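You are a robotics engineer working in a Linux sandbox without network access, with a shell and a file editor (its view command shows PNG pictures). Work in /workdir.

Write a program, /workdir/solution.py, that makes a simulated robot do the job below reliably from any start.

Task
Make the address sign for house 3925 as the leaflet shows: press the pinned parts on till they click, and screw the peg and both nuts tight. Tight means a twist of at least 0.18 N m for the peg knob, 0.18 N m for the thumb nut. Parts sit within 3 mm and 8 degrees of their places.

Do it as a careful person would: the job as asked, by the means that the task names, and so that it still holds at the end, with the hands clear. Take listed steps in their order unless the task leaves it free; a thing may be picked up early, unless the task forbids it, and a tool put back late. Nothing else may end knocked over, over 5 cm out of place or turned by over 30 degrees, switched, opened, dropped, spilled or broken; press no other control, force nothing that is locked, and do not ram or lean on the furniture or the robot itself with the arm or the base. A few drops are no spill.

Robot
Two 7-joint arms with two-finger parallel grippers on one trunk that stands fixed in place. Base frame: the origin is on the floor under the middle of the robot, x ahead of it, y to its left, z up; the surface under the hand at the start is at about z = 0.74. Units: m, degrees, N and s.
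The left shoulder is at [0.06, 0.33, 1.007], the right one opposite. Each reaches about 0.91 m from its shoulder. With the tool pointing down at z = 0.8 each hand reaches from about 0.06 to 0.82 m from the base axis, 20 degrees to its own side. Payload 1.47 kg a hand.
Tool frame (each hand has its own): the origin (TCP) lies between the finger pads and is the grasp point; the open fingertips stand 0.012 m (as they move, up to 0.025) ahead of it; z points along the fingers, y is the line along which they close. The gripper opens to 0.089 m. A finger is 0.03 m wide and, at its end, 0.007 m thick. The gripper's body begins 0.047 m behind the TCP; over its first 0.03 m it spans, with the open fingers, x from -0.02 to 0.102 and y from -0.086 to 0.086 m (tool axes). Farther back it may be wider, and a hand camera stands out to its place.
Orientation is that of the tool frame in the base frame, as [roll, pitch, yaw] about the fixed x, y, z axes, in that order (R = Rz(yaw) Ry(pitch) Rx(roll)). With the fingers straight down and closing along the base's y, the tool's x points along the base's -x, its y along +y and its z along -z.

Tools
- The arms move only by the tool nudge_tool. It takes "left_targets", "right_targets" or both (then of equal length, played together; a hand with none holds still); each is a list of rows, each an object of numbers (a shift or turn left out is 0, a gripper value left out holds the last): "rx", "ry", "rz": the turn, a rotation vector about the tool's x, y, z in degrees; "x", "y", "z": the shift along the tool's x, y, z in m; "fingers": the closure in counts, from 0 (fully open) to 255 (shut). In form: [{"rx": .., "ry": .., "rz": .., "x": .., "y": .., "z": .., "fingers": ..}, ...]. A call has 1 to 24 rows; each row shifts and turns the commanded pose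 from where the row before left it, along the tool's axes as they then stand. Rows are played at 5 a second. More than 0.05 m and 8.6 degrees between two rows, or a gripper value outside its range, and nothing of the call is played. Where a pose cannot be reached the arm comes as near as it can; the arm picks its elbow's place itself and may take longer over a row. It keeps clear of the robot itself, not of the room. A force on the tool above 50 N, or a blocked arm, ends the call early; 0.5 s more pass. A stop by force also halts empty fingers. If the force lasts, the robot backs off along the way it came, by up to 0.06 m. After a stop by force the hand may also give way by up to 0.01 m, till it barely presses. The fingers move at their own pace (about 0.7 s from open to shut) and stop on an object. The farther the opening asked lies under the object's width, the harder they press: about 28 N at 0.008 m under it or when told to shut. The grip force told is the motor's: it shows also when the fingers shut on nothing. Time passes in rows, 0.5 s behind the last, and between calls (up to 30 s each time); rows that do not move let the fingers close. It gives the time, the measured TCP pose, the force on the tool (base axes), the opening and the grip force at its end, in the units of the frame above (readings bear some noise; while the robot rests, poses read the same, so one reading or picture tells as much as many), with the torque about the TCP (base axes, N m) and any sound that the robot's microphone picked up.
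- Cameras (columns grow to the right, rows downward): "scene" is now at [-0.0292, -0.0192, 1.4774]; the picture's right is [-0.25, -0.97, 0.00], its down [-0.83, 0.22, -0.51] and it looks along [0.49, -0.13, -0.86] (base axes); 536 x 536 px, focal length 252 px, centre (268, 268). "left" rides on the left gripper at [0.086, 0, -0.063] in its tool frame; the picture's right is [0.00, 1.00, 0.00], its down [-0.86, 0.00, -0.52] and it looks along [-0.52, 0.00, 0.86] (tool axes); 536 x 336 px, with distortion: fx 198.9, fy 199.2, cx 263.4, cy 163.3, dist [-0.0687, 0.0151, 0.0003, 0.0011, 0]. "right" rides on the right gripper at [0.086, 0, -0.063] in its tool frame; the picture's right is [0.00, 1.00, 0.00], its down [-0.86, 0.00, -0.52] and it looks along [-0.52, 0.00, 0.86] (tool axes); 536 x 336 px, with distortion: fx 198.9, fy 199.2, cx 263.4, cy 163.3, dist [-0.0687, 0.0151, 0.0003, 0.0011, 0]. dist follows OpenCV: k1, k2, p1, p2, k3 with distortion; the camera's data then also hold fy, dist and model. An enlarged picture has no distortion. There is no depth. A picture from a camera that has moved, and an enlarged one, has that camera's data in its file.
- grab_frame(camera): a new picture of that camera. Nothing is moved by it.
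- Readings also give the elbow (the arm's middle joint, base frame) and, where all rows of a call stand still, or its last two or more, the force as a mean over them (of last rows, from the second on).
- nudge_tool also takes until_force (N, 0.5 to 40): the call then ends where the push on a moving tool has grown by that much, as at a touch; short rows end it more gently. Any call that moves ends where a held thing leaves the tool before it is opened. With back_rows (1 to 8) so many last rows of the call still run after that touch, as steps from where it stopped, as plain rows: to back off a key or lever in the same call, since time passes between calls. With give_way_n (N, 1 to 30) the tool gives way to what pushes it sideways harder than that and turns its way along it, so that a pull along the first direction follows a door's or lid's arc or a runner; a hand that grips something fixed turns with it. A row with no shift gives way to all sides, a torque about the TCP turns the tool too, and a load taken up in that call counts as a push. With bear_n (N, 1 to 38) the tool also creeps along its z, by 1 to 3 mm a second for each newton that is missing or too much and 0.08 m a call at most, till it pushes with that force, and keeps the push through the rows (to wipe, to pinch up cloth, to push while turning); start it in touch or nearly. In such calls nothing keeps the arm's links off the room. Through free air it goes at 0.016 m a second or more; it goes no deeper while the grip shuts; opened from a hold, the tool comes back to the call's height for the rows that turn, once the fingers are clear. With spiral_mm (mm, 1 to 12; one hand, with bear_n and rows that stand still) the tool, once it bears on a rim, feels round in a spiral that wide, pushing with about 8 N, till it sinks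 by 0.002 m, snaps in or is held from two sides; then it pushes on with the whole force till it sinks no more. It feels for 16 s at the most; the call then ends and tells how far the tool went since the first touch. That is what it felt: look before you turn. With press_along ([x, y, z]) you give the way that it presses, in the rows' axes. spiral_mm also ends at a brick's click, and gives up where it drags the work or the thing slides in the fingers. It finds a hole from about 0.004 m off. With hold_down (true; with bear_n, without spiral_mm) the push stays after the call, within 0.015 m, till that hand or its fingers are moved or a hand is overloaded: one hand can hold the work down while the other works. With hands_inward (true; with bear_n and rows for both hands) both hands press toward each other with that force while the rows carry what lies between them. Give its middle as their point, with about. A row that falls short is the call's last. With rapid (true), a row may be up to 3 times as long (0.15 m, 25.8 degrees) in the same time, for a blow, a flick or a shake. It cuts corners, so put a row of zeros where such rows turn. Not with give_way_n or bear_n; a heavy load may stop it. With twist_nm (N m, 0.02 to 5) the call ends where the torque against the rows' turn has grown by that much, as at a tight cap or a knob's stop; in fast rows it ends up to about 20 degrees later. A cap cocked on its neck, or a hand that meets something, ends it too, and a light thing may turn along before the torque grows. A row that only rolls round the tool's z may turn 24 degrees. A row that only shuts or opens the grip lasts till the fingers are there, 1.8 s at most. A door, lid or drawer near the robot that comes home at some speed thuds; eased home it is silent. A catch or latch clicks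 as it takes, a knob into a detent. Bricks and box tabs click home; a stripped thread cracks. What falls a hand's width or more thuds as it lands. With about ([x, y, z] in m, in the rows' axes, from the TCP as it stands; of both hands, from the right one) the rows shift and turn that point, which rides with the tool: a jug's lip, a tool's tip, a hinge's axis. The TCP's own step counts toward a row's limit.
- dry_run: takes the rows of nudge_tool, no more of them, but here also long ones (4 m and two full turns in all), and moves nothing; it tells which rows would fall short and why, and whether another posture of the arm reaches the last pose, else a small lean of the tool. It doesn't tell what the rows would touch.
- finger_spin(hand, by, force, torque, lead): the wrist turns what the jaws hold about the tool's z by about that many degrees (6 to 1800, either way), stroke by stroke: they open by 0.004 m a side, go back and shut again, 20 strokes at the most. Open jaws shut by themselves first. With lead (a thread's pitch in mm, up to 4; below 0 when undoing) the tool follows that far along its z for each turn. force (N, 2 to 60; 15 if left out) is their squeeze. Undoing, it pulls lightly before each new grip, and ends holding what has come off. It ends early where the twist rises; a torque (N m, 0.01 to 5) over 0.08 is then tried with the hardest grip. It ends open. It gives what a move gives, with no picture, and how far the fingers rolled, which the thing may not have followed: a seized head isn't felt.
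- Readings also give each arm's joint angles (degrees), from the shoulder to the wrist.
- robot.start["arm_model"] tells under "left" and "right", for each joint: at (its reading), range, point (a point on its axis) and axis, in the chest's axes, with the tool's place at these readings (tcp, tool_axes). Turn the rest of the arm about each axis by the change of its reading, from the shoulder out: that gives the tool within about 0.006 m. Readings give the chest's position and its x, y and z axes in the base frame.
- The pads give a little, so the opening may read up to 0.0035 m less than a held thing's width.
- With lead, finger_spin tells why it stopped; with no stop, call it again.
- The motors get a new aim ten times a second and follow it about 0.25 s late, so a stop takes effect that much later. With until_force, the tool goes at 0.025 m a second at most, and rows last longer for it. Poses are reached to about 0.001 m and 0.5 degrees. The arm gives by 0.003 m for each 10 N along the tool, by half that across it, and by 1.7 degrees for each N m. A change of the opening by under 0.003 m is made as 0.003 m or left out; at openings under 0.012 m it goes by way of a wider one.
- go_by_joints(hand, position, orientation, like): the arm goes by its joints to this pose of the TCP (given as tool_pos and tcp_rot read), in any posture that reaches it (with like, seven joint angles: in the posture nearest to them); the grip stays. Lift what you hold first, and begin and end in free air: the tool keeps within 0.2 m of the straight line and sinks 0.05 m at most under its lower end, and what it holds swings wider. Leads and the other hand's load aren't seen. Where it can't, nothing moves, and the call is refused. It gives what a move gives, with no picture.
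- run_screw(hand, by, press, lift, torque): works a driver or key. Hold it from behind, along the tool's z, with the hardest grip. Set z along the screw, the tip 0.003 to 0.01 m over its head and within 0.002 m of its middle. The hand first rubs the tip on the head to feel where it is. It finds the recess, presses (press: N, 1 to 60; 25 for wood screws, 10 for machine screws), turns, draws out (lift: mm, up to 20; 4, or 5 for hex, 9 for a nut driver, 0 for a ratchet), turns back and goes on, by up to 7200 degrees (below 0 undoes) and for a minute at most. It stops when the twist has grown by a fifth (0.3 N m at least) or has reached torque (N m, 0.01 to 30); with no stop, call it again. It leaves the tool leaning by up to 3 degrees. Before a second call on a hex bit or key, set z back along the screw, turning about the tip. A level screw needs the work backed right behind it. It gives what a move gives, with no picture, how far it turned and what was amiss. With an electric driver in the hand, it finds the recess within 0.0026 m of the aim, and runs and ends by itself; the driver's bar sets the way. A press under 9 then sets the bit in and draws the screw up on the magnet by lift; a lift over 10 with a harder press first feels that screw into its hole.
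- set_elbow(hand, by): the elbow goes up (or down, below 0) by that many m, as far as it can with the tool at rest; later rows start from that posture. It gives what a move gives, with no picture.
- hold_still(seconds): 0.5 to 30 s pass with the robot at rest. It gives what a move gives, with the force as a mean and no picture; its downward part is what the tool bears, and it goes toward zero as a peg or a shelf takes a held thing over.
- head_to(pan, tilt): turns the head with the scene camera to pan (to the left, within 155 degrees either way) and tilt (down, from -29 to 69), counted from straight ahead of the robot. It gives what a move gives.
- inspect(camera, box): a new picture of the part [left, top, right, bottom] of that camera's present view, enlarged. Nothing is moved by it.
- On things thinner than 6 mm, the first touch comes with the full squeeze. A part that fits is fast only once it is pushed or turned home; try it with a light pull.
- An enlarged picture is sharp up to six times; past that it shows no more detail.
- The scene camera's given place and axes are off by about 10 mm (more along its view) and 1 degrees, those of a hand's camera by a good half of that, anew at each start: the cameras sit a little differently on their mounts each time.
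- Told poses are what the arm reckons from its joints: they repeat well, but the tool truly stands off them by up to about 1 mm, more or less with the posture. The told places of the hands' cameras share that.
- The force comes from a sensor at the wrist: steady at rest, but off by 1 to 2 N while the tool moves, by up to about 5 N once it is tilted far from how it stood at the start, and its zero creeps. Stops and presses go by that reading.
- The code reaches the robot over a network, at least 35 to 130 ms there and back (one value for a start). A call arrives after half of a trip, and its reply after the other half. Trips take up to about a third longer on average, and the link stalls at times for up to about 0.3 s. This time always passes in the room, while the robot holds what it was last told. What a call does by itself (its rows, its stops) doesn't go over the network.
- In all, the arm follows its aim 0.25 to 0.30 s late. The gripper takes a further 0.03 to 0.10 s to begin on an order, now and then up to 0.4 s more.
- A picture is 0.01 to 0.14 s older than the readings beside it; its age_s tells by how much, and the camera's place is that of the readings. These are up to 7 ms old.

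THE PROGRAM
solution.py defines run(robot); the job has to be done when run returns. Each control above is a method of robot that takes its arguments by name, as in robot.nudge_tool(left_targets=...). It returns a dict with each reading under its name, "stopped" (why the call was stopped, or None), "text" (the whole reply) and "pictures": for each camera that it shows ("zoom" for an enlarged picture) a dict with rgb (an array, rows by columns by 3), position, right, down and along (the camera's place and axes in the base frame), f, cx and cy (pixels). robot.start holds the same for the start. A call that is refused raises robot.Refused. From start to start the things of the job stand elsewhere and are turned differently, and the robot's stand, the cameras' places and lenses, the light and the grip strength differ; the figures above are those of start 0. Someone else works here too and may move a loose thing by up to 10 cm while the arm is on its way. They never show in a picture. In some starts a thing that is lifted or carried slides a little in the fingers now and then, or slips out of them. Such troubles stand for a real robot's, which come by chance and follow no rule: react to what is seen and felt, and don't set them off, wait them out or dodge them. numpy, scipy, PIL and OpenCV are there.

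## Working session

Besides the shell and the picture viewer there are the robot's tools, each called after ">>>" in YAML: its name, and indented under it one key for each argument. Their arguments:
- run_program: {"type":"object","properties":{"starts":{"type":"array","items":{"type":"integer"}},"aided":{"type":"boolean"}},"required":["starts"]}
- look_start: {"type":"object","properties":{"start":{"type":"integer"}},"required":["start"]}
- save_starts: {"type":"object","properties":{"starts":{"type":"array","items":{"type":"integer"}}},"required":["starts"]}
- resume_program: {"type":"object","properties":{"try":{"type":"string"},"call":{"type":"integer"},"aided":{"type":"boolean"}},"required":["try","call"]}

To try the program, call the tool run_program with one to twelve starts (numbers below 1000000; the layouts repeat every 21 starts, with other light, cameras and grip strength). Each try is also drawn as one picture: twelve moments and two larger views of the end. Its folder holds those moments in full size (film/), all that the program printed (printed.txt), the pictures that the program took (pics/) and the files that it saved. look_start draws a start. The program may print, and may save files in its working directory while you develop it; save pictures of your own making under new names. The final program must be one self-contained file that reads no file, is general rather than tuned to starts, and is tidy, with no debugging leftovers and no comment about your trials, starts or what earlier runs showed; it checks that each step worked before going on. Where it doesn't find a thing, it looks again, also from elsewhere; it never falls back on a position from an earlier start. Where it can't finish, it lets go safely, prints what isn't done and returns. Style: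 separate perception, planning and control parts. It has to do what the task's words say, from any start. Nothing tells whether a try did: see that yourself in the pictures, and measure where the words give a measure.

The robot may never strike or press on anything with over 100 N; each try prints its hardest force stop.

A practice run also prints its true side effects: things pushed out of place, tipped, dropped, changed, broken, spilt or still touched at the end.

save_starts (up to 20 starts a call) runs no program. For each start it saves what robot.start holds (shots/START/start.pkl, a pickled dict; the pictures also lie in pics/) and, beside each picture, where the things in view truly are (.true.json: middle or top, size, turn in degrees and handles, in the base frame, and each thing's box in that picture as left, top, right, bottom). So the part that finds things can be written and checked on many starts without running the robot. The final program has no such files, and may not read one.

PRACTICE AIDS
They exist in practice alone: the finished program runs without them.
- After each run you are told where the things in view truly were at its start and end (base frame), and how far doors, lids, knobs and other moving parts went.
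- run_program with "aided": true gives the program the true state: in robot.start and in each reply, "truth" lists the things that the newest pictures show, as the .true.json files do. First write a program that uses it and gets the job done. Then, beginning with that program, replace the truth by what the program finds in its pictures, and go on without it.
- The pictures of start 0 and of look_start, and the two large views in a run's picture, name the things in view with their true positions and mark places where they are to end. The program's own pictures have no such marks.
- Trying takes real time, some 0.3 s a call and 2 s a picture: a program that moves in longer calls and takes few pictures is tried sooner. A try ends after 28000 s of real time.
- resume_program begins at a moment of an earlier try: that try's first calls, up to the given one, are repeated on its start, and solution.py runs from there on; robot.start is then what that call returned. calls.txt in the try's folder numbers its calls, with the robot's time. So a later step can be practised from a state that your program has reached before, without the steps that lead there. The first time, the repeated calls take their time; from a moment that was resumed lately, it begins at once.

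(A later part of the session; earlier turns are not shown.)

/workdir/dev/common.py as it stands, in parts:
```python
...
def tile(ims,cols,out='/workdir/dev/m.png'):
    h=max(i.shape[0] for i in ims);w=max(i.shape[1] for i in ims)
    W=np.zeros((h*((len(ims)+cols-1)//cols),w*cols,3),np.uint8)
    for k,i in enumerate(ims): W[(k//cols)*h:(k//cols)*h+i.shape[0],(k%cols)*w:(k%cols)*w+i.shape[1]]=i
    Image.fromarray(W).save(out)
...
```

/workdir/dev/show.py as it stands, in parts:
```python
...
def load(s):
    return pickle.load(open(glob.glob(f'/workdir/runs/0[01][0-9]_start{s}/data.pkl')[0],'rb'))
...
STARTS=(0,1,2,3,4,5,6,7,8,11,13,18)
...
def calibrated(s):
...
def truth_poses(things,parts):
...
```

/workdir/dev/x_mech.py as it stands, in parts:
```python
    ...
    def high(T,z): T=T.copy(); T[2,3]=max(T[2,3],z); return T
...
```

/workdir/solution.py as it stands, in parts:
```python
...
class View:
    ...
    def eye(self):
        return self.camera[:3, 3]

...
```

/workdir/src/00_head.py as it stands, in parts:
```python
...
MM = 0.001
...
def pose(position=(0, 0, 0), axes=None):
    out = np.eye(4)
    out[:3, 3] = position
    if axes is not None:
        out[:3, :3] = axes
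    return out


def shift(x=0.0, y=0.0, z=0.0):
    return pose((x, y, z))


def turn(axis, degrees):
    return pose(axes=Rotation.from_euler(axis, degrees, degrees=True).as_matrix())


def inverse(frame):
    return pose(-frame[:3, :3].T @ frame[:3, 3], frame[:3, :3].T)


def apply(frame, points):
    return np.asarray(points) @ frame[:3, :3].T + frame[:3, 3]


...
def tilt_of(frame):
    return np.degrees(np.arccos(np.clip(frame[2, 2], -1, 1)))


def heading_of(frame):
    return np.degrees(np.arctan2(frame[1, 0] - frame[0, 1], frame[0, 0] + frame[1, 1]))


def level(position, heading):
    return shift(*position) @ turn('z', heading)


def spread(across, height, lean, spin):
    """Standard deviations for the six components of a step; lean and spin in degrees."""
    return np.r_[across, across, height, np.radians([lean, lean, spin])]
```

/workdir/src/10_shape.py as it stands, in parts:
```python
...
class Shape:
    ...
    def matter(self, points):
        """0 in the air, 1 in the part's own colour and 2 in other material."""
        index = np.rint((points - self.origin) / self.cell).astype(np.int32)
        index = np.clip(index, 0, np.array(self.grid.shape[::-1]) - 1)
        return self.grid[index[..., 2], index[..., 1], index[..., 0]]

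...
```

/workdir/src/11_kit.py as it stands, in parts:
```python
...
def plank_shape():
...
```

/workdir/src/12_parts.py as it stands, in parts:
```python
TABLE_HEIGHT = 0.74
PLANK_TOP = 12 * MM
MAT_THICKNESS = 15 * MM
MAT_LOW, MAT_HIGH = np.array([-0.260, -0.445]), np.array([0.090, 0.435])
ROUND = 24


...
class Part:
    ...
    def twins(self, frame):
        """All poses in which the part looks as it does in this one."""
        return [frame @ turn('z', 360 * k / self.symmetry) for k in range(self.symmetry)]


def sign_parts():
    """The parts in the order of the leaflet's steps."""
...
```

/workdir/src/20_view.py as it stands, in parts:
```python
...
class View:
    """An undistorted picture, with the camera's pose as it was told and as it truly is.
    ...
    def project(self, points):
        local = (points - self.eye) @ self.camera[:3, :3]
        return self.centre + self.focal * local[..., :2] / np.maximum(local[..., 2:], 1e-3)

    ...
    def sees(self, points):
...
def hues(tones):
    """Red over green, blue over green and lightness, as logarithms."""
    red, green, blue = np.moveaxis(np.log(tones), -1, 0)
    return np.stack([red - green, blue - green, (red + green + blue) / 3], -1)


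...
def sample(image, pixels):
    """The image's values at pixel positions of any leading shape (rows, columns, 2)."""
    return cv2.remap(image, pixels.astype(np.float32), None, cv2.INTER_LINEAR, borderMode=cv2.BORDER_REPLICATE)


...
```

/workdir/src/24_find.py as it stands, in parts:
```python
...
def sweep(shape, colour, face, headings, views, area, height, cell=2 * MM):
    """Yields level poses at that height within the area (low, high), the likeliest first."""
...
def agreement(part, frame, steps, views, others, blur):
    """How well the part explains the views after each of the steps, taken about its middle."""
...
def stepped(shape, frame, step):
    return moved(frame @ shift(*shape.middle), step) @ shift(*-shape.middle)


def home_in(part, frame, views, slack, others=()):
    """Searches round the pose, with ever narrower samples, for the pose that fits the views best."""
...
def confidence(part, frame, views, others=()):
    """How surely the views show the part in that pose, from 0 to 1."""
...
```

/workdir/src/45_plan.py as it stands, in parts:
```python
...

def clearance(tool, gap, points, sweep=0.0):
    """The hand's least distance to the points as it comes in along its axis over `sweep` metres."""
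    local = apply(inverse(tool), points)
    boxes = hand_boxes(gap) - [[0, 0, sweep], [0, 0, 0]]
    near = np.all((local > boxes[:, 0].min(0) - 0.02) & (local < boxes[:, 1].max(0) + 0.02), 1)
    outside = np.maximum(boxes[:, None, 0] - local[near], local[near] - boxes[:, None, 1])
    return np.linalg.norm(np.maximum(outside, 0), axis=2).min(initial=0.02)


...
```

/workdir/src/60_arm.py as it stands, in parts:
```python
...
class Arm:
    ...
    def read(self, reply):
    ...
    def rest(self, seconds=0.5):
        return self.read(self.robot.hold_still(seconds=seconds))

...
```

View /workdir/dev/m.png

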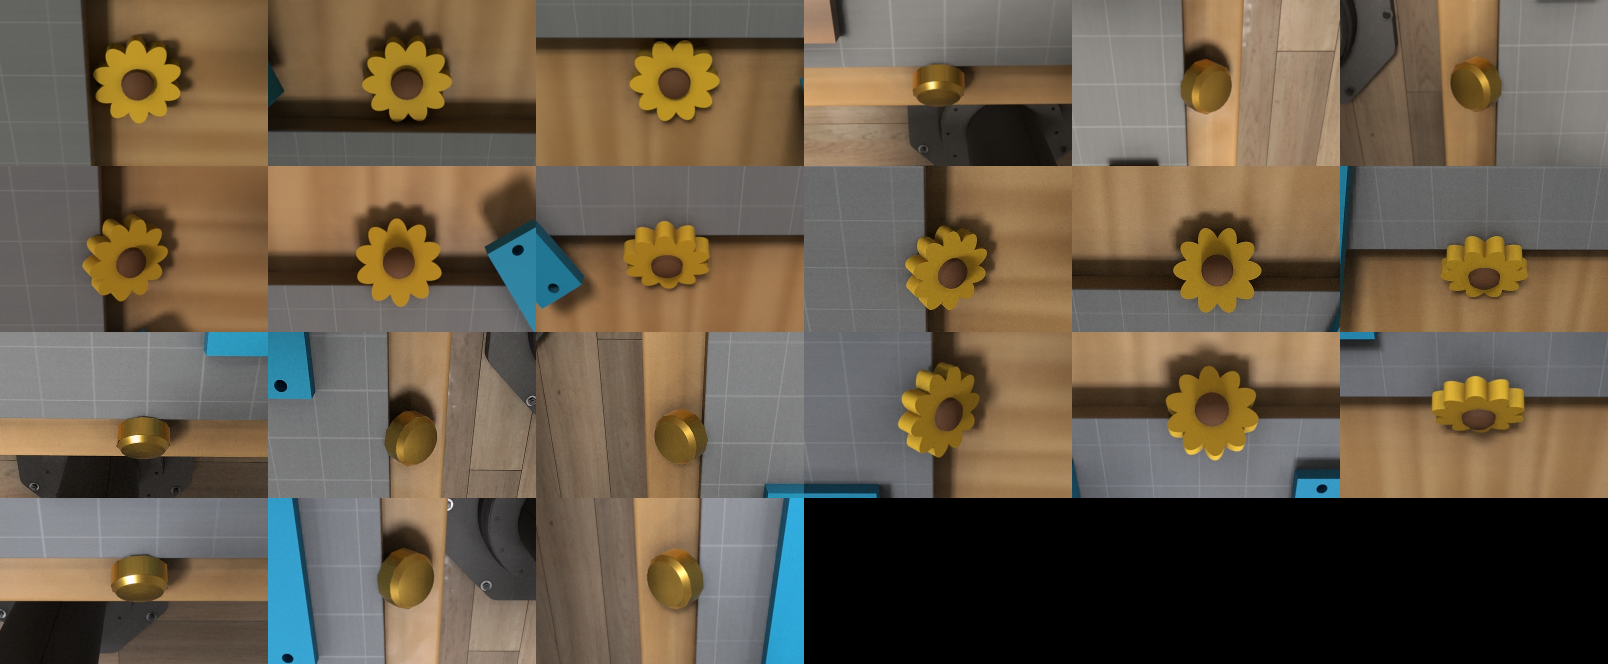

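```bash
cd /workdir/dev; python3 - <<'E'
from show import *
ims=[]
for s in (1,2,3):
    d,V,T=calibrated(s)
    xs=np.arange(-.11,.11,.0005); ys=np.arange(.34,-.34,-.0005)
    g=np.stack(np.meshgrid(ys,xs[::-1]),-1); pts=apply(T,np.dstack([g[...,1],g[...,0],np.full(g.shape[:2],.008)]))
    out=np.zeros((*pts.shape[:2],3),np.uint8); best=np.zeros(pts.shape[:2])
    for v in V:
        if v.tag=='survey':
            w=v.sees(pts)/np.linalg.norm(pts-v.eye,axis=2); m=w>best; out[m]=sample(v.rgb,v.project(pts))[m]; best=np.maximum(best,w)
    for y in range(-300,301,50): cv2.line(out,(int((340-y)*2),0),(int((340-y)*2),12),(255,0,0),1); cv2.putText(out,str(y),(int((340-y)*2),24),0,.4,(255,0,0))
    ims.append(out)
tile(ims,1)
E
```

```text
(no output)
```

View /workdir/dev/m.png

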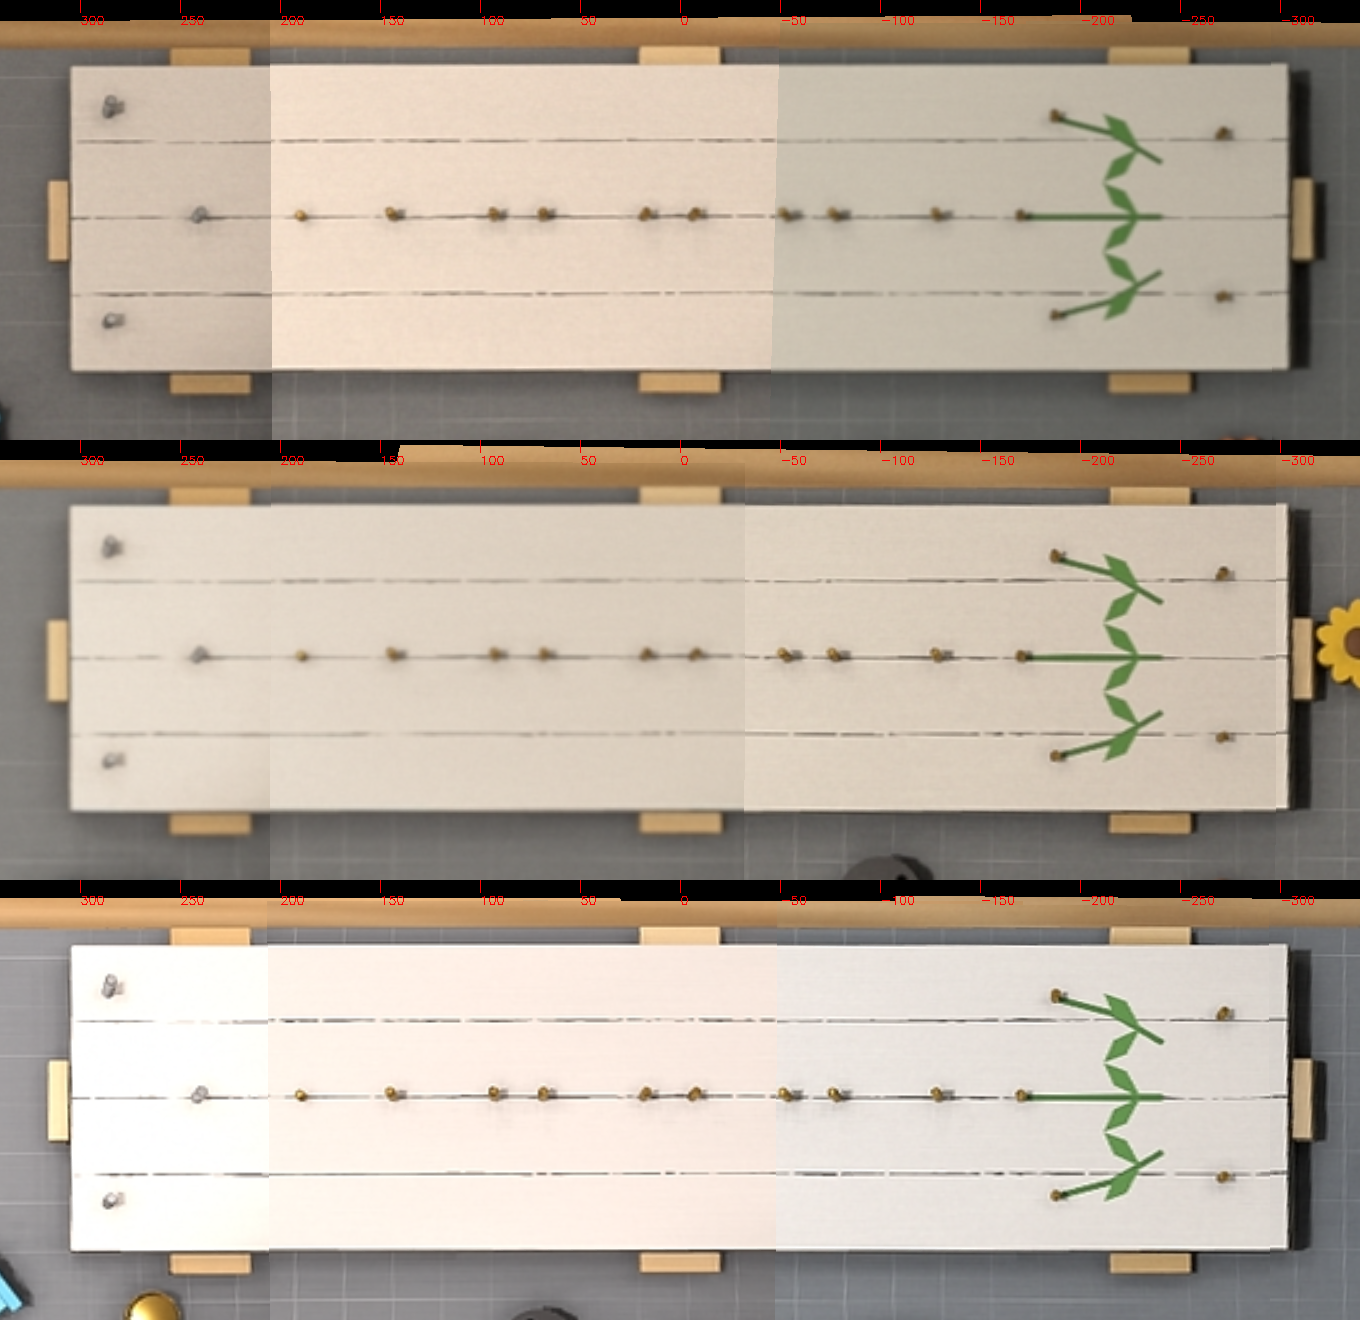

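```bash
cd /workdir; python3 - <<'E'
s=open('src/12_parts.py').read()
s=s.replace("""ROUND = 24
""","""STOPS = np.array([(x, y, 5.5, 20) for x in (-81.5, 81.5) for y in (-235, 0, 235)]
                 + [(0, y, 20, 5.5) for y in (-311, 311)]) * MM
STOP_HEIGHT = 9 * MM
ROUND = 24
""")
open('src/12_parts.py','w').write(s)
s=open('src/45_plan.py').read()
s=s[s.index('def clearance'):]
open('src/45_plan.py','w').write(s)
E
cat > src/25_bench.py <<'E'
class Bench:
    """What is known of the table: the plank, the mat under it, and where each part lies.

    Parts in `doubtful` have only been glimpsed, or do not lie level on even ground.
    """

    def __init__(self, plank_shape, plank):
        self.plank_shape, self.plank = plank_shape, plank
        self.poses = {}
        self.fitted = []
        self.doubtful = set()

    @property
    def area(self):
        """The corners (low, high) of the region in which parts are looked for."""
        return self.plank[:2, 3] + [-0.29, -0.6], self.plank[:2, 3] + [0.14, 0.56]

    def ground(self, points):
        """The height of the table, the mat, the plank or its stops under each point."""
        local = apply(inverse(self.plank), points)[..., :2]
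        on_mat = np.all((local > MAT_LOW) & (local < MAT_HIGH), -1)
        on_plank = np.all(np.abs(local) < self.plank_shape.high[:2], -1)
        on_stop = np.all(np.abs(local[..., None, :] - STOPS[:, :2]) < STOPS[:, 2:], -1).any(-1)
        return self.plank[2, 3] - MAT_THICKNESS * ~on_mat + PLANK_TOP * on_plank + STOP_HEIGHT * on_stop

    def laid_level(self, shape, frame):
        """The pose set level on the ground, or None where the shape could not rest like that."""
        middle = apply(frame, shape.middle)
        height = self.ground(middle)
        frame = level((*middle[:2], height), heading_of(frame)) @ shift(*-shape.middle[:2])
        support = apply(frame, shape.middle + 5 * MM * np.c_[[1, -1, 0, 0], [0, 0, 1, -1], np.zeros(4)])
        skin = apply(frame, shape.skin[::3] - MM * shape.skin_normals[::3])
        even = np.all(self.ground(support) == height) and np.all(self.ground(skin) < skin[:, 2] + MM)
        return frame if even and height <= self.plank[2, 3] else None

    def others(self, part):
        return [(other.shape, frame) for other, frame in self.poses.items() if other is not part]

    def is_free(self, part, frame):
        """Whether the pose keeps out of the other parts."""
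        points = apply(frame, part.shape.skin[::5] - 2 * MM * part.shape.skin_normals[::5])
        return all(np.mean(shape.matter(apply(inverse(other), points)) > 0) < 0.1
                   for shape, other in self.others(part))

    def note(self, part, sighting):
        self.forget(part)
        if sighting.confidence > FAINT:
            self.poses[part] = sighting.frame
            if sighting.confidence < LIKELY or not sighting.level:
                self.doubtful.add(part)

    def forget(self, part):
        self.poses.pop(part, None)
        self.doubtful.discard(part)


E
cat > src/26_locate.py <<'E'
FAINT, LIKELY, SURE = 0.2, 0.42, 0.56


@dataclass
class Sighting:
    frame: np.ndarray = None
    confidence: float = 0.0
    level: bool = False


def surest(sightings):
    return max(sightings, key=lambda sighting: sighting.confidence, default=Sighting())


def sight(part, guess, views, slack, others=(), is_level=False):
    """The part's best fit near the guess."""
    views = [view for view in views if view.sees(apply(guess, part.shape.skin[::7])).mean() > 0.3]
    if not views:
        return Sighting(guess)
    frame = home_in(part, guess, views, slack, others)
    return Sighting(frame, confidence(part, frame, views, others), is_level)


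def sight_lying(part, guess, views, bench):
    """The part's best fit near the guess; on even ground it is taken to lie level."""
    resting = bench.laid_level(part.shape, guess)
    if resting is not None:
        return sight(part, resting, views, spread(3 * MM, 0.6 * MM, 0.4, 4), bench.others(part), True)
    guess = level((*guess[:2, 3], np.mean(bench.ground(apply(guess, part.shape.skin)))), heading_of(guess))
    return sight(part, guess, views, spread(4 * MM, 4 * MM, 6, 4), bench.others(part))


def glimpses(part, views, area, bench, count):
    """Level poses in the area, clear of the other parts, that look like the part at first sight."""
    height = np.median(bench.ground(np.linspace(np.r_[area[0], 0], np.r_[area[1], 0], 9)))
    headings = np.arange(0, 360 / part.symmetry, 6)
    guesses = islice(sweep(part.shape, part.colour, part.face * MM, headings, views, area, height), 20)
    return islice((guess for guess in guesses if bench.is_free(part, guess)), count)


def search(part, views, area, bench):
    """The part's fits within the area, the surest first."""
    sightings = []
    for guess in glimpses(part, views, area, bench, 6):
        sighting = sight_lying(part, guess, views, bench)
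        if bench.is_free(part, sighting.frame):
            sightings.append(sighting)
        if len(sightings) > 1 and surest(sightings).confidence > SURE:
            break
    return sorted(sightings, key=lambda sighting: -sighting.confidence)


def take_stock(parts, views, bench):
    """Notes where the parts lie: first those that are plain to see, then the rest."""
    for part in parts:
        bench.forget(part)
    unclear = {}
    for part in parts:
        sightings = search(part, views, bench.area, bench)
        if surest(sightings).confidence > LIKELY:
            bench.note(part, sightings[0])
        else:
            unclear[part] = sightings
    for part, sightings in unclear.items():
        bench.note(part, surest(each for each in sightings if bench.is_free(part, each.frame)))


def leanings(part):
    """Turns that together come near to every way in which the part may lean or lie."""
    leans = range(15, 121, 15) if part.threaded else (15, 30, 45) if part.shape.radius < 0.05 else (10, 20)
    return [np.eye(4)] + [turn('z', way) @ turn('x', lean) @ turn('z', -way)
                          for lean, way in product(leans, range(0, 360, 30))]


def sight_leaning(part, middle, views, bench):
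    """The part's best fit near that point, in close views from several sides, however it leans."""
    shape, others = part.shape, bench.others(part)
    reach = 9 * MM
    steps = np.array([(x, y, z, 0, 0, 0) for x, y in product(np.linspace(-reach, reach, 7), repeat=2)
                      for z in (0, 6 * MM, 13 * MM)])
    area = middle[:2] - 0.02, middle[:2] + 0.02
    seeds = [seed for seed in glimpses(part, views, area, bench, 12)
             if np.linalg.norm((apply(seed, shape.middle) - middle)[:2]) < 0.035][:4]
    if part.symmetry > 2:
        seeds = [seed @ turn('z', spin) for seed in seeds[:2] for spin in range(0, 360 // part.symmetry, 18)]
    guesses = []
    for seed in seeds:
        spot = apply(seed, shape.middle)
        lowest = bench.ground(apply(seed, shape.skin)).min()
        for leaning in leanings(part):
            attitude = leaning @ pose(axes=seed[:3, :3])
            height = lowest - apply(attitude, shape.skin - shape.middle)[:, 2].min()
            frame = shift(*spot[:2], height) @ attitude @ shift(*-shape.middle)
            scores = agreement(part, frame, steps, views, others, 2 * MM)
            guesses.append((scores.max(), stepped(shape, frame, steps[scores.argmax()])))
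    guesses.sort(key=lambda guess: -guess[0])
    return surest(sight(part, frame, views, spread(2 * MM, 3 * MM, 7, 7), others) for _, frame in guesses[:6])


def find_plank(plank_shape, picture):
    """The plank's rough pose in a picture from the head, or None."""
    view = View(picture)
    view.grey = np.median(hues(view.tones).reshape(-1, 3), 0) * [0, 0, 1]
    area, height = (np.array([0.4, -0.3]), np.array([0.8, 0.3])), TABLE_HEIGHT + MAT_THICKNESS
    return next(sweep(plank_shape, 'white', PLANK_TOP, np.arange(-20, 21, 2), [view], area, height, 5 * MM), None)


E
cat > dev/t14.py <<'E'
from show import *
parts=sign_parts(); P=plank_shape()
def err(d,p,F,TP):
    best=None
    for q,G in TP.items():
        if q.shape is p.shape and q.colour==p.colour:
            t=[t for t in d['truth'].values() if np.hypot(*(np.array(t['centre'][:2])-apply(G,q.shape.middle)[:2]))<1e-4][0]
            e=(apply(F,p.shape.middle)-t['centre'])*1000; a=min(abs(heading_of(inverse(G)@W)) for W in p.twins(F)) if p.symmetry<20 else 0
            if best is None or np.linalg.norm(e)<np.linalg.norm(best[0]): best=(e.round(1),round(float(a),1),round(float(tilt_of(F)),1),t['tilt'])
    return best
if __name__=='__main__':
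  for s in map(int,sys.argv[1:]):
    d,V,T=calibrated(s); sv=[v for v in V if v.tag=='survey']; TP=truth_poses(d['truth'].values(),parts); B=Bench(P,T)
    t0=time.time(); conf={}; note=B.note
    def n2(p,sg): conf[p]=sg.confidence; note(p,sg)
    B.note=n2; take_stock(parts,sv,B); t1=time.time()-t0
    for p in parts:
        if p not in B.poses: print('  ',s,p.name,'NONE'); continue
        e=err(d,p,B.poses[p],TP); bad=np.linalg.norm(e[0])>3.5 or e[1]>5 or abs(e[2]-e[3])>6
        if bad or p in B.doubtful:
            print('  ',s,p.name,'%.2f'%conf[p],'doubt'*(p in B.doubtful),e,'BAD'*int(bad))
            mid=apply(B.poses[p],p.shape.middle); cv=[v for v in V if v.tag.startswith('close') and v.sees(mid[None])[0] and np.linalg.norm(v.project(mid)-v.centre*0-v.size/2)<110]
            if cv:
                t0=time.time(); r=sight_leaning(p,mid,cv,B); print('        close',len(cv),'%.2f'%r.confidence,err(d,p,r.frame,TP) if r.frame is not None else None,'%.0fs'%(time.time()-t0)); B.poses[p]=r.frame
    print(s,' '.join('%.2f'%conf.get(p,0) for p in parts),'%.0fs'%t1,flush=True)
    pickle.dump((T,{p.name:F for p,F in B.poses.items()}),open(f'/workdir/dev/stock{s}.pkl','wb'))
E
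cd dev; export OMP_NUM_THREADS=1; (timeout 560 python3 t14.py 0 1 2 3 4 5 > a.txt 2>&1 &  timeout 560 python3 t14.py 18 11 6 7 8 13 > b.txt 2>&1; wait); cat a.txt b.txt
```

```text
   0 planter frame 0.65 doubt (array([-0. , -0.6, -1.1]), 0.4, 8.4, 8) 
   0 far thumb nut 0.31 doubt (array([ 1.7, -0.5, -0.8]), 0.0, 12.6, 40) BAD
0 0.65 0.61 0.60 0.64 0.60 0.63 0.55 0.53 0.54 0.55 0.53 0.53 0.49 0.46 0.31 57s
   1 planter frame 0.39 doubt (array([ 1.5, -1.2, -4.1]), 179.9, 12.5, 10) BAD
        close 3 0.56 (array([ 0.2, -0.1, -1.4]), 0.1, 9.9, 10) 5s
1 0.39 0.64 0.59 0.62 0.60 0.62 0.56 0.53 0.54 0.53 0.55 0.53 0.49 0.48 0.45 57s
   2 planter frame 0.55 doubt (array([-0.2,  0.3,  1.9]), 0.4, 8.0, 8) 
        close 3 0.58 (array([0.6, 0.9, 1.6]), 0.2, 7.7, 8) 4s
   2 far thumb nut 0.34 doubt (array([1. , 0.5, 0. ]), 0.0, 13.0, 39) BAD
        close 3 0.42 (array([ 0.8,  0.2, -0. ]), 0.0, 15.2, 39) 5s
2 0.55 0.59 0.56 0.57 0.55 0.58 0.54 0.53 0.53 0.50 0.43 0.54 0.45 0.45 0.34 51s
   3 planter frame 0.65 doubt (array([-0.1,  0.5,  0.9]), 0.1, 0.1, 0) 
        close 3 0.69 (array([-0.1,  0.6,  0.1]), 0.0, 0.2, 0) 4s
   3 near thumb nut 0.59 doubt (array([-0.4,  0.4,  0. ]), 0.0, 0.5, 0) 
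3 0.65 0.76 0.68 0.65 0.61 0.60 0.65 0.62 0.63 0.64 0.56 0.59 0.57 0.59 0.55 42s
   4 planter frame 0.37 doubt (array([0.1, 1.9, 6.8]), 1.0, 7.9, 11) BAD
        close 3 0.62 (array([1. , 0.1, 0.3]), 0.3, 10.7, 11) 4s
   4 hanger batten 0.41 doubt (array([-1.1, -0.3, -0.2]), 0.1, 0.3, 0) 
4 0.37 0.63 0.63 0.67 0.60 0.66 0.57 0.52 0.51 0.50 0.44 0.48 0.41 0.46 0.46 56s
   5 yellow daisy 0.46 doubt (array([-1. , -0.3, -0.2]), 1.6, 24.4, 28) 
        close 3 0.67 (array([-0.1,  0.4,  1.4]), 1.9, 26.8, 28) 9s
   5 near thumb nut 0.54 doubt (array([-0.3,  0.3,  0.2]), 0.0, 1.1, 0) 
5 0.50 0.62 0.61 0.46 0.57 0.60 0.57 0.52 0.55 0.59 0.54 0.56 0.60 0.54 0.51 66s
   18 yellow daisy 0.24 doubt (array([ -2.3,  -2.8, -17.8]), 3.1, 1.8, 43) BAD
        close 3 0.76 (array([-0.3, -0.4, -0.4]), 8.5, 43.1, 43) 8s
   18 far thumb nut 0.30 doubt (array([ 1.9, -0. , -1.5]), 0.0, 14.1, 40) BAD
        close 3 0.42 (array([ 0.5, -0.2, -0.3]), 0.0, 6.7, 40) 6s
18 0.65 0.65 0.60 0.24 0.61 0.64 0.56 0.52 0.57 0.58 0.51 0.54 0.52 0.47 0.30 55s
   11 yellow daisy 0.46 doubt (array([ 0.4, -0.8, -0.2]), 4.9, 27.9, 30) 
        close 3 0.73 (array([ 0.5, -0.4, -0.5]), 3.3, 30.2, 30) 8s
   11 peg knob 0.52 doubt (array([ 0.4, -0.7, -0.9]), 0.0, 2.2, 0) 
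   11 far thumb nut 0.30 doubt (array([ 1.6,  0.2, -1.8]), 0.0, 16.9, 39) BAD
        close 3 0.68 (array([ 0.9,  0.2, -1. ]), 0.0, 37.8, 39) 8s
11 0.63 0.65 0.63 0.46 0.60 0.64 0.55 0.57 0.59 0.53 0.47 0.52 0.45 0.46 0.30 56s
   6 planter frame 0.60 doubt (array([0.4, 0.8, 0.3]), 0.2, 14.2, 14) 
        close 3 0.64 (array([ 0.2,  0.9, -0.4]), 0.2, 14.2, 14) 4s
6 0.60 0.64 0.62 0.62 0.61 0.65 0.59 0.54 0.58 0.55 0.58 0.54 0.66 0.54 0.53 46s
   7 hanger batten 0.40 doubt (array([-1.6, -0.6,  0.3]), 0.0, 0.2, 0) 
   7 far thumb nut 0.47 doubt (array([-1. ,  0.9,  0.2]), 0.0, 2.3, 0) 
7 0.57 0.68 0.61 0.59 0.61 0.61 0.55 0.53 0.53 0.60 0.47 0.52 0.40 0.48 0.47 49s
   8 peg knob 0.55 doubt (array([0.1, 0.4, 0.2]), 0.0, 0.5, 0) 
   8 far thumb nut 0.29 doubt (array([ 1.6,  0.8, -1. ]), 0.0, 11.0, 45) BAD
8 0.58 0.74 0.53 0.66 0.59 0.66 0.60 0.52 0.57 0.59 0.58 0.55 0.55 0.45 0.29 57s
   13 near thumb nut 0.55 doubt (array([-1. , -0.1, -0.1]), 0.0, 1.5, 0) 
13 0.56 0.65 0.62 0.66 0.60 0.63 0.59 0.56 0.60 0.59 0.52 0.57 0.58 0.55 0.51 59s
```

```bash
cd /workdir; python3 - <<'E'
s=open('src/26_locate.py').read()
a=s.index('def sight_leaning'); b=s.index('def find_plank')
s=s[:a]+'''def best_leanings(part, seed, views, others, reach):
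    """Each leaning of the seed where it fits the views best within reach, as (score, pose)."""
    shape = part.shape
    offsets = np.linspace(-reach, reach, 5)
    steps = np.array([(x, y, z, 0, 0, 0) for x, y, z in product(offsets, repeat=3)])
    for leaning in leanings(part):
        frame = shift(*apply(seed, shape.middle)) @ leaning @ turn('z', heading_of(seed)) @ shift(*-shape.middle)
        scores = agreement(part, frame, steps, views, others, reach / 4)
        yield scores.max(), stepped(shape, frame, steps[scores.argmax()])


def sight_leaning(part, middle, views, bench):
    """The part's best fit near that point, in close views from several sides, however it leans."""
    shape, others = part.shape, bench.others(part)
    seeds = [seed for seed in glimpses(part, views, (middle[:2] - 0.02, middle[:2] + 0.02), bench, 12)
             if np.linalg.norm((apply(seed, shape.middle) - middle)[:2]) < 0.035]
    seeds = [level((*seed[:2, 3], np.mean(bench.ground(apply(seed, shape.skin))) + 4 * MM), heading_of(seed))
             for seed in seeds[:2 if part.symmetry > 2 else 4]]
    best = Sighting()
    for reach in (8 * MM, 3 * MM):
        guesses = sorted((guess for seed in seeds for guess in best_leanings(part, seed, views, others, reach)),
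                         key=lambda guess: -guess[0])
        slack = spread(reach / 4, reach / 3, 6, 8)
        best = surest([best, *(sight(part, frame, views, slack, others) for _, frame in guesses[:5])])
        seeds = [] if best.frame is None else [best.frame]
    return best


'''+s[b:]
open('src/26_locate.py','w').write(s)
E
cat > dev/t15.py <<'E'
from t14 import *
for s in map(int,sys.argv[1:]):
    d,V,T=calibrated(s); TP=truth_poses(d['truth'].values(),parts); B=Bench(P,T); st=pickle.load(open(f'stock{s}.pkl','rb'))[1]; B.poses={p:st[p.name] for p in parts}
    rng=np.random.default_rng(s)
    for p in parts:
        mid=apply(B.poses[p],p.shape.middle); cv=[v for v in V if v.tag.startswith('close') and v.sees(mid[None])[0] and np.linalg.norm(v.project(mid)-v.size/2)<70]
        if len(cv)==3:
            for use in ((0,1,2),(0,1)):
                t0=time.time(); r=sight_leaning(p,mid+rng.normal(0,.004,3),[cv[k] for k in use],B); print(s,p.name,use,'%.2f'%r.confidence,err(d,p,r.frame,TP) if r.frame is not None else None,'%.0fs'%(time.time()-t0),flush=True)
                if len(use)==3: st[p.name]=r.frame
    pickle.dump((T,st),open(f'/workdir/dev/stock{s}.pkl','wb'))
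E
cat > dev/t16.py <<'E'
from show import *
P=plank_shape()
for s in range(20):
    st=pickle.load(open(f'/workdir/shots/{s}/start.pkl','rb')); t0=time.time()
    T=json.load(open(glob.glob(f'/workdir/shots/{s}/pics/*scene.true.json')[0])); T=T if isinstance(T,list) else T['things']
    b=[t for t in T if t['name'] in('project board','address plank')][0]; c=np.array(b['centre'][:2])+np.array([.085,.005])*(b['name']=='project board')
    F=find_plank(P,st['pictures']['scene']); o='%d start %s %.0f'%(s,((F[:2,3]-c)*1000).round(0),heading_of(F)) if F is not None else '%d None'%s
    if s in STARTS:
        F=find_plank(P,load(s)['views'][0][2]); o+=' wide %s %.0f'%(((F[:2,3]-c)*1000).round(0),heading_of(F))
    print(o,c,b.get('yaw'),'%.1fs'%(time.time()-t0))
E
cd dev; export OMP_NUM_THREADS=1; (timeout 560 python3 t15.py 1 2 4 5 > a.txt 2>&1; python3 t16.py >> a.txt 2>&1 &  timeout 560 python3 t15.py 18 11 6  > b.txt 2>&1; wait); cat a.txt b.txt
```

```text
1 planter frame (0, 1, 2) 0.56 (array([ 0.2, -0. , -1.5]), 0.1, 9.9, 10) 10s
1 planter frame (0, 1) 0.57 (array([ 0.2,  0.1, -1.7]), 0.2, 10.1, 10) 7s
1 yellow daisy (0, 1, 2) 0.73 (array([ 0.3,  0.1, -1.1]), 0.2, 0.1, 0) 9s
1 yellow daisy (0, 1) 0.76 (array([ 0.3,  0.1, -1. ]), 0.2, 0.2, 0) 5s
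2 planter frame (0, 1, 2) 0.58 (array([0.6, 1. , 1.6]), 0.2, 7.7, 8) 9s
2 planter frame (0, 1) 0.59 (array([0.4, 0.9, 1.5]), 0.2, 7.8, 8) 6s
2 far thumb nut (0, 1, 2) 0.66 (array([0.6, 0.1, 0.3]), 0.0, 38.2, 39) 11s
2 far thumb nut (0, 1) 0.70 (array([ 0.6, -0.2,  0.5]), 0.0, 38.6, 39) 7s
4 planter frame (0, 1, 2) 0.62 (array([1. , 0.1, 0.3]), 0.3, 10.7, 11) 10s
4 planter frame (0, 1) 0.60 (array([1.1, 0.2, 0.2]), 0.3, 10.8, 11) 7s
5 planter frame (0, 1, 2) 0.55 (array([0.3, 1. , 2. ]), 0.3, 0.1, 0) 10s
5 planter frame (0, 1) 0.53 (array([0. , 0.9, 1.8]), 0.2, 0.1, 0) 7s
5 yellow daisy (0, 1, 2) 0.68 (array([-0.1,  0.4,  1.4]), 2.0, 26.8, 28) 7s
5 yellow daisy (0, 1) 0.82 (array([-0.1,  0.3,  1.6]), 1.9, 27.4, 28) 4s
0 start [-15.   0.] 0 wide [-15.   0.] 0 [ 0.625 -0.125] -90.0 0.8s
1 start [-30.  20.] -2 wide [-35.  15.] 0 [ 0.525 -0.075] -90.0 0.9s
2 start [-20. -20.] 2 wide [-15. -20.] 2 [ 0.675 -0.025] -90.0 1.1s
3 start [-15.   0.] 0 wide [-15.   0.] 0 [ 0.625 -0.125] -90.0 1.1s
4 start [-20.   0.] 0 wide [-20.   0.] 0 [ 0.675 -0.025] -90.0 1.0s
5 start [-5.  0.] 0 wide [ 0. -5.] 0 [ 0.675 -0.025] -90.0 0.8s
6 start [20. 10.] 0 wide [15. -5.] 0 [ 0.525 -0.025] -90.0 0.8s
7 start [0. 0.] 0 wide [0. 0.] 0 [ 0.525 -0.025] -90.0 0.8s
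8 start [-5.  0.] 2 wide [-5.  0.] 2 [0.675 0.075] -90.0 0.7s
9 start [ 20. -20.] 0 [ 0.625 -0.075] -90.0 0.4s
10 start [10. -5.] 0 [ 0.625 -0.075] -90.0 0.5s
11 start [-5.  5.] 2 wide [-5. 10.] 0 [ 0.675 -0.025] -90.0 1.2s
12 start [-15. -20.] 0 [0.675 0.025] -90.0 0.6s
13 start [-5.  0.] 2 wide [-5.  0.] 0 [ 0.675 -0.075] -90.0 1.1s
14 start [-25.   0.] 0 [ 0.575 -0.075] -90.0 0.6s
15 start [ 0. 10.] 0 [ 0.525 -0.025] -90.0 0.6s
16 start [-10.  30.] 0 [ 0.575 -0.125] -90.0 0.6s
17 start [  0. -15.] 0 [ 0.575 -0.125] -90.0 0.6s
18 start [ 5. -5.] 0 wide [ 5. -5.] 0 [ 0.575 -0.025] -90.0 1.1s
19 start [ 10. -25.] 0 [ 0.575 -0.075] -90.0 0.6s
18 planter frame (0, 1, 2) 0.59 (array([0.3, 0.2, 0.1]), 0.0, 0.2, 0) 6s
18 planter frame (0, 1) 0.63 (array([0.5, 0.2, 0.3]), 0.0, 0.2, 0) 5s
18 yellow daisy (0, 1, 2) 0.76 (array([-0.3, -0.4, -0.4]), 8.4, 43.1, 43) 7s
18 yellow daisy (0, 1) 0.77 (array([-0.3, -0.4, -0.3]), 8.4, 43.1, 43) 5s
18 far thumb nut (0, 1, 2) 0.68 (array([ 0.5, -0.2, -0.2]), 0.0, 39.0, 40) 14s
18 far thumb nut (0, 1) 0.68 (array([ 0.6, -0.2, -0.1]), 0.0, 39.1, 40) 9s
11 planter frame (0, 1, 2) 0.65 (array([ 0.6, -0.4, -0.6]), 0.2, 0.1, 0) 10s
11 planter frame (0, 1) 0.69 (array([ 0.7, -0.4, -0.5]), 0.1, 0.2, 0) 7s
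11 yellow daisy (0, 1, 2) 0.73 (array([ 0.5, -0.4, -0.5]), 3.3, 30.2, 30) 8s
11 yellow daisy (0, 1) 0.81 (array([ 0.4, -0.2, -0.9]), 3.4, 30.1, 30) 5s
11 far thumb nut (0, 1, 2) 0.69 (array([ 0.9,  0.2, -1. ]), 0.0, 37.8, 39) 12s
11 far thumb nut (0, 1) 0.68 (array([ 0.8,  0.2, -1.3]), 0.0, 37.6, 39) 9s
6 planter frame (0, 1, 2) 0.64 (array([ 0.2,  0.9, -0.4]), 0.2, 14.2, 14) 10s
6 planter frame (0, 1) 0.66 (array([ 0.2,  0.9, -0.3]), 0.2, 14.2, 14) 7s
```

```bash
cd /workdir; cat dev/t7.py dev/t8.py; cat src/45_plan.py | head -20; cat dev/a.txt | tail -3
```

```text
from show import *
P=plank_shape(); cal={}
for s in STARTS:
    d=load(s); V=mkviews(d); T0=level((*d['plank'],0.755),0)
    vs={c:[v for v in V if v.cam==c and v.tag in('survey','cal')] for c in('left','right')}
    T,C=calibrate(P,T0,vs); cal[s]=(T,C)
    print(s,(difference(T,T0)*1000).round(1),*[(difference(C[c],np.eye(4))*1000).round(1) for c in C], '%.2f'%min(edge_share(P,T,[v])[0] for c in vs for v in vs[c]))
pickle.dump(cal,open('cal.pkl','wb'))
from show import *
data={}
for s in (3,5,7,11,18,13):
    d,V,T=calibrated(s); t=[t for t in d['truth'].values() if t['name']=='planter frame'][0]; print(s,t)
    vv=[v for v in V if v.tag=='close:planter frame']; S=frame_shape(); best=None
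    for h in (90,-90):
        F=refine(S,level((*t['centre'][:2],t['foot_top_z'][0]),t['yaw']+h),vv,spread(.005,.003,2,3),reaches=(5,3,2,1.2,.7,.45)); e=edge_share(S,F,vv)[0]
        if best is None or e>best[0]: best=(e,F)
    print('  ',best[0],fmt(best[1])); data[s]=(best[1],vv)
base=dict(half=75.4, wide=36, high=55, floor=8, side=12, wall=8, pin_x=69.5, pin_y=21, pin_h=9)
def sc(p):
    S=frame_shape(**p); return np.mean([edge_share(S,refine(S,F,vv,spread(.005,.003,2,3),reaches=(1.2,.6)),vv)[0] for F,vv in data.values()])
b=sc(base); print(b)
for it in range(2):
  for k in base:
    for dlt in (-1,-.5,.5,1):
        p=dict(base); p[k]+=dlt; e=sc(p)
        if e>b+0.001: b=e; base=p
  print(b,base)
S=frame_shape(**base)
tile([draw(v,[(S,refine(S,data[s][0],data[s][1],spread(.005,.003,2,3)))],1.3,1.7) for s in (18,5) for v in data[s][1][1:]],2)
def clearance(tool, gap, points, sweep=0.0):
    """The hand's least distance to the points as it comes in along its axis over `sweep` metres."""
    local = apply(inverse(tool), points)
    boxes = hand_boxes(gap) - [[0, 0, sweep], [0, 0, 0]]
    near = np.all((local > boxes[:, 0].min(0) - 0.02) & (local < boxes[:, 1].max(0) + 0.02), 1)
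    outside = np.maximum(boxes[:, None, 0] - local[near], local[near] - boxes[:, None, 1])
    return np.linalg.norm(np.maximum(outside, 0), axis=2).min(initial=0.02)


@dataclass
class Grip:
    """The tool's pose in the part's frame. Only a straight grip will do for fitting the part."""
    tool: np.ndarray
    width: float
    cost: float
    straight: bool


def grips_for(part):
    grips = []
17 start [  0. -15.] 0 [ 0.575 -0.125] -90.0 0.6s
18 start [ 5. -5.] 0 wide [ 5. -5.] 0 [ 0.575 -0.025] -90.0 1.1s
19 start [ 10. -25.] 0 [ 0.575 -0.075] -90.0 0.6s
```

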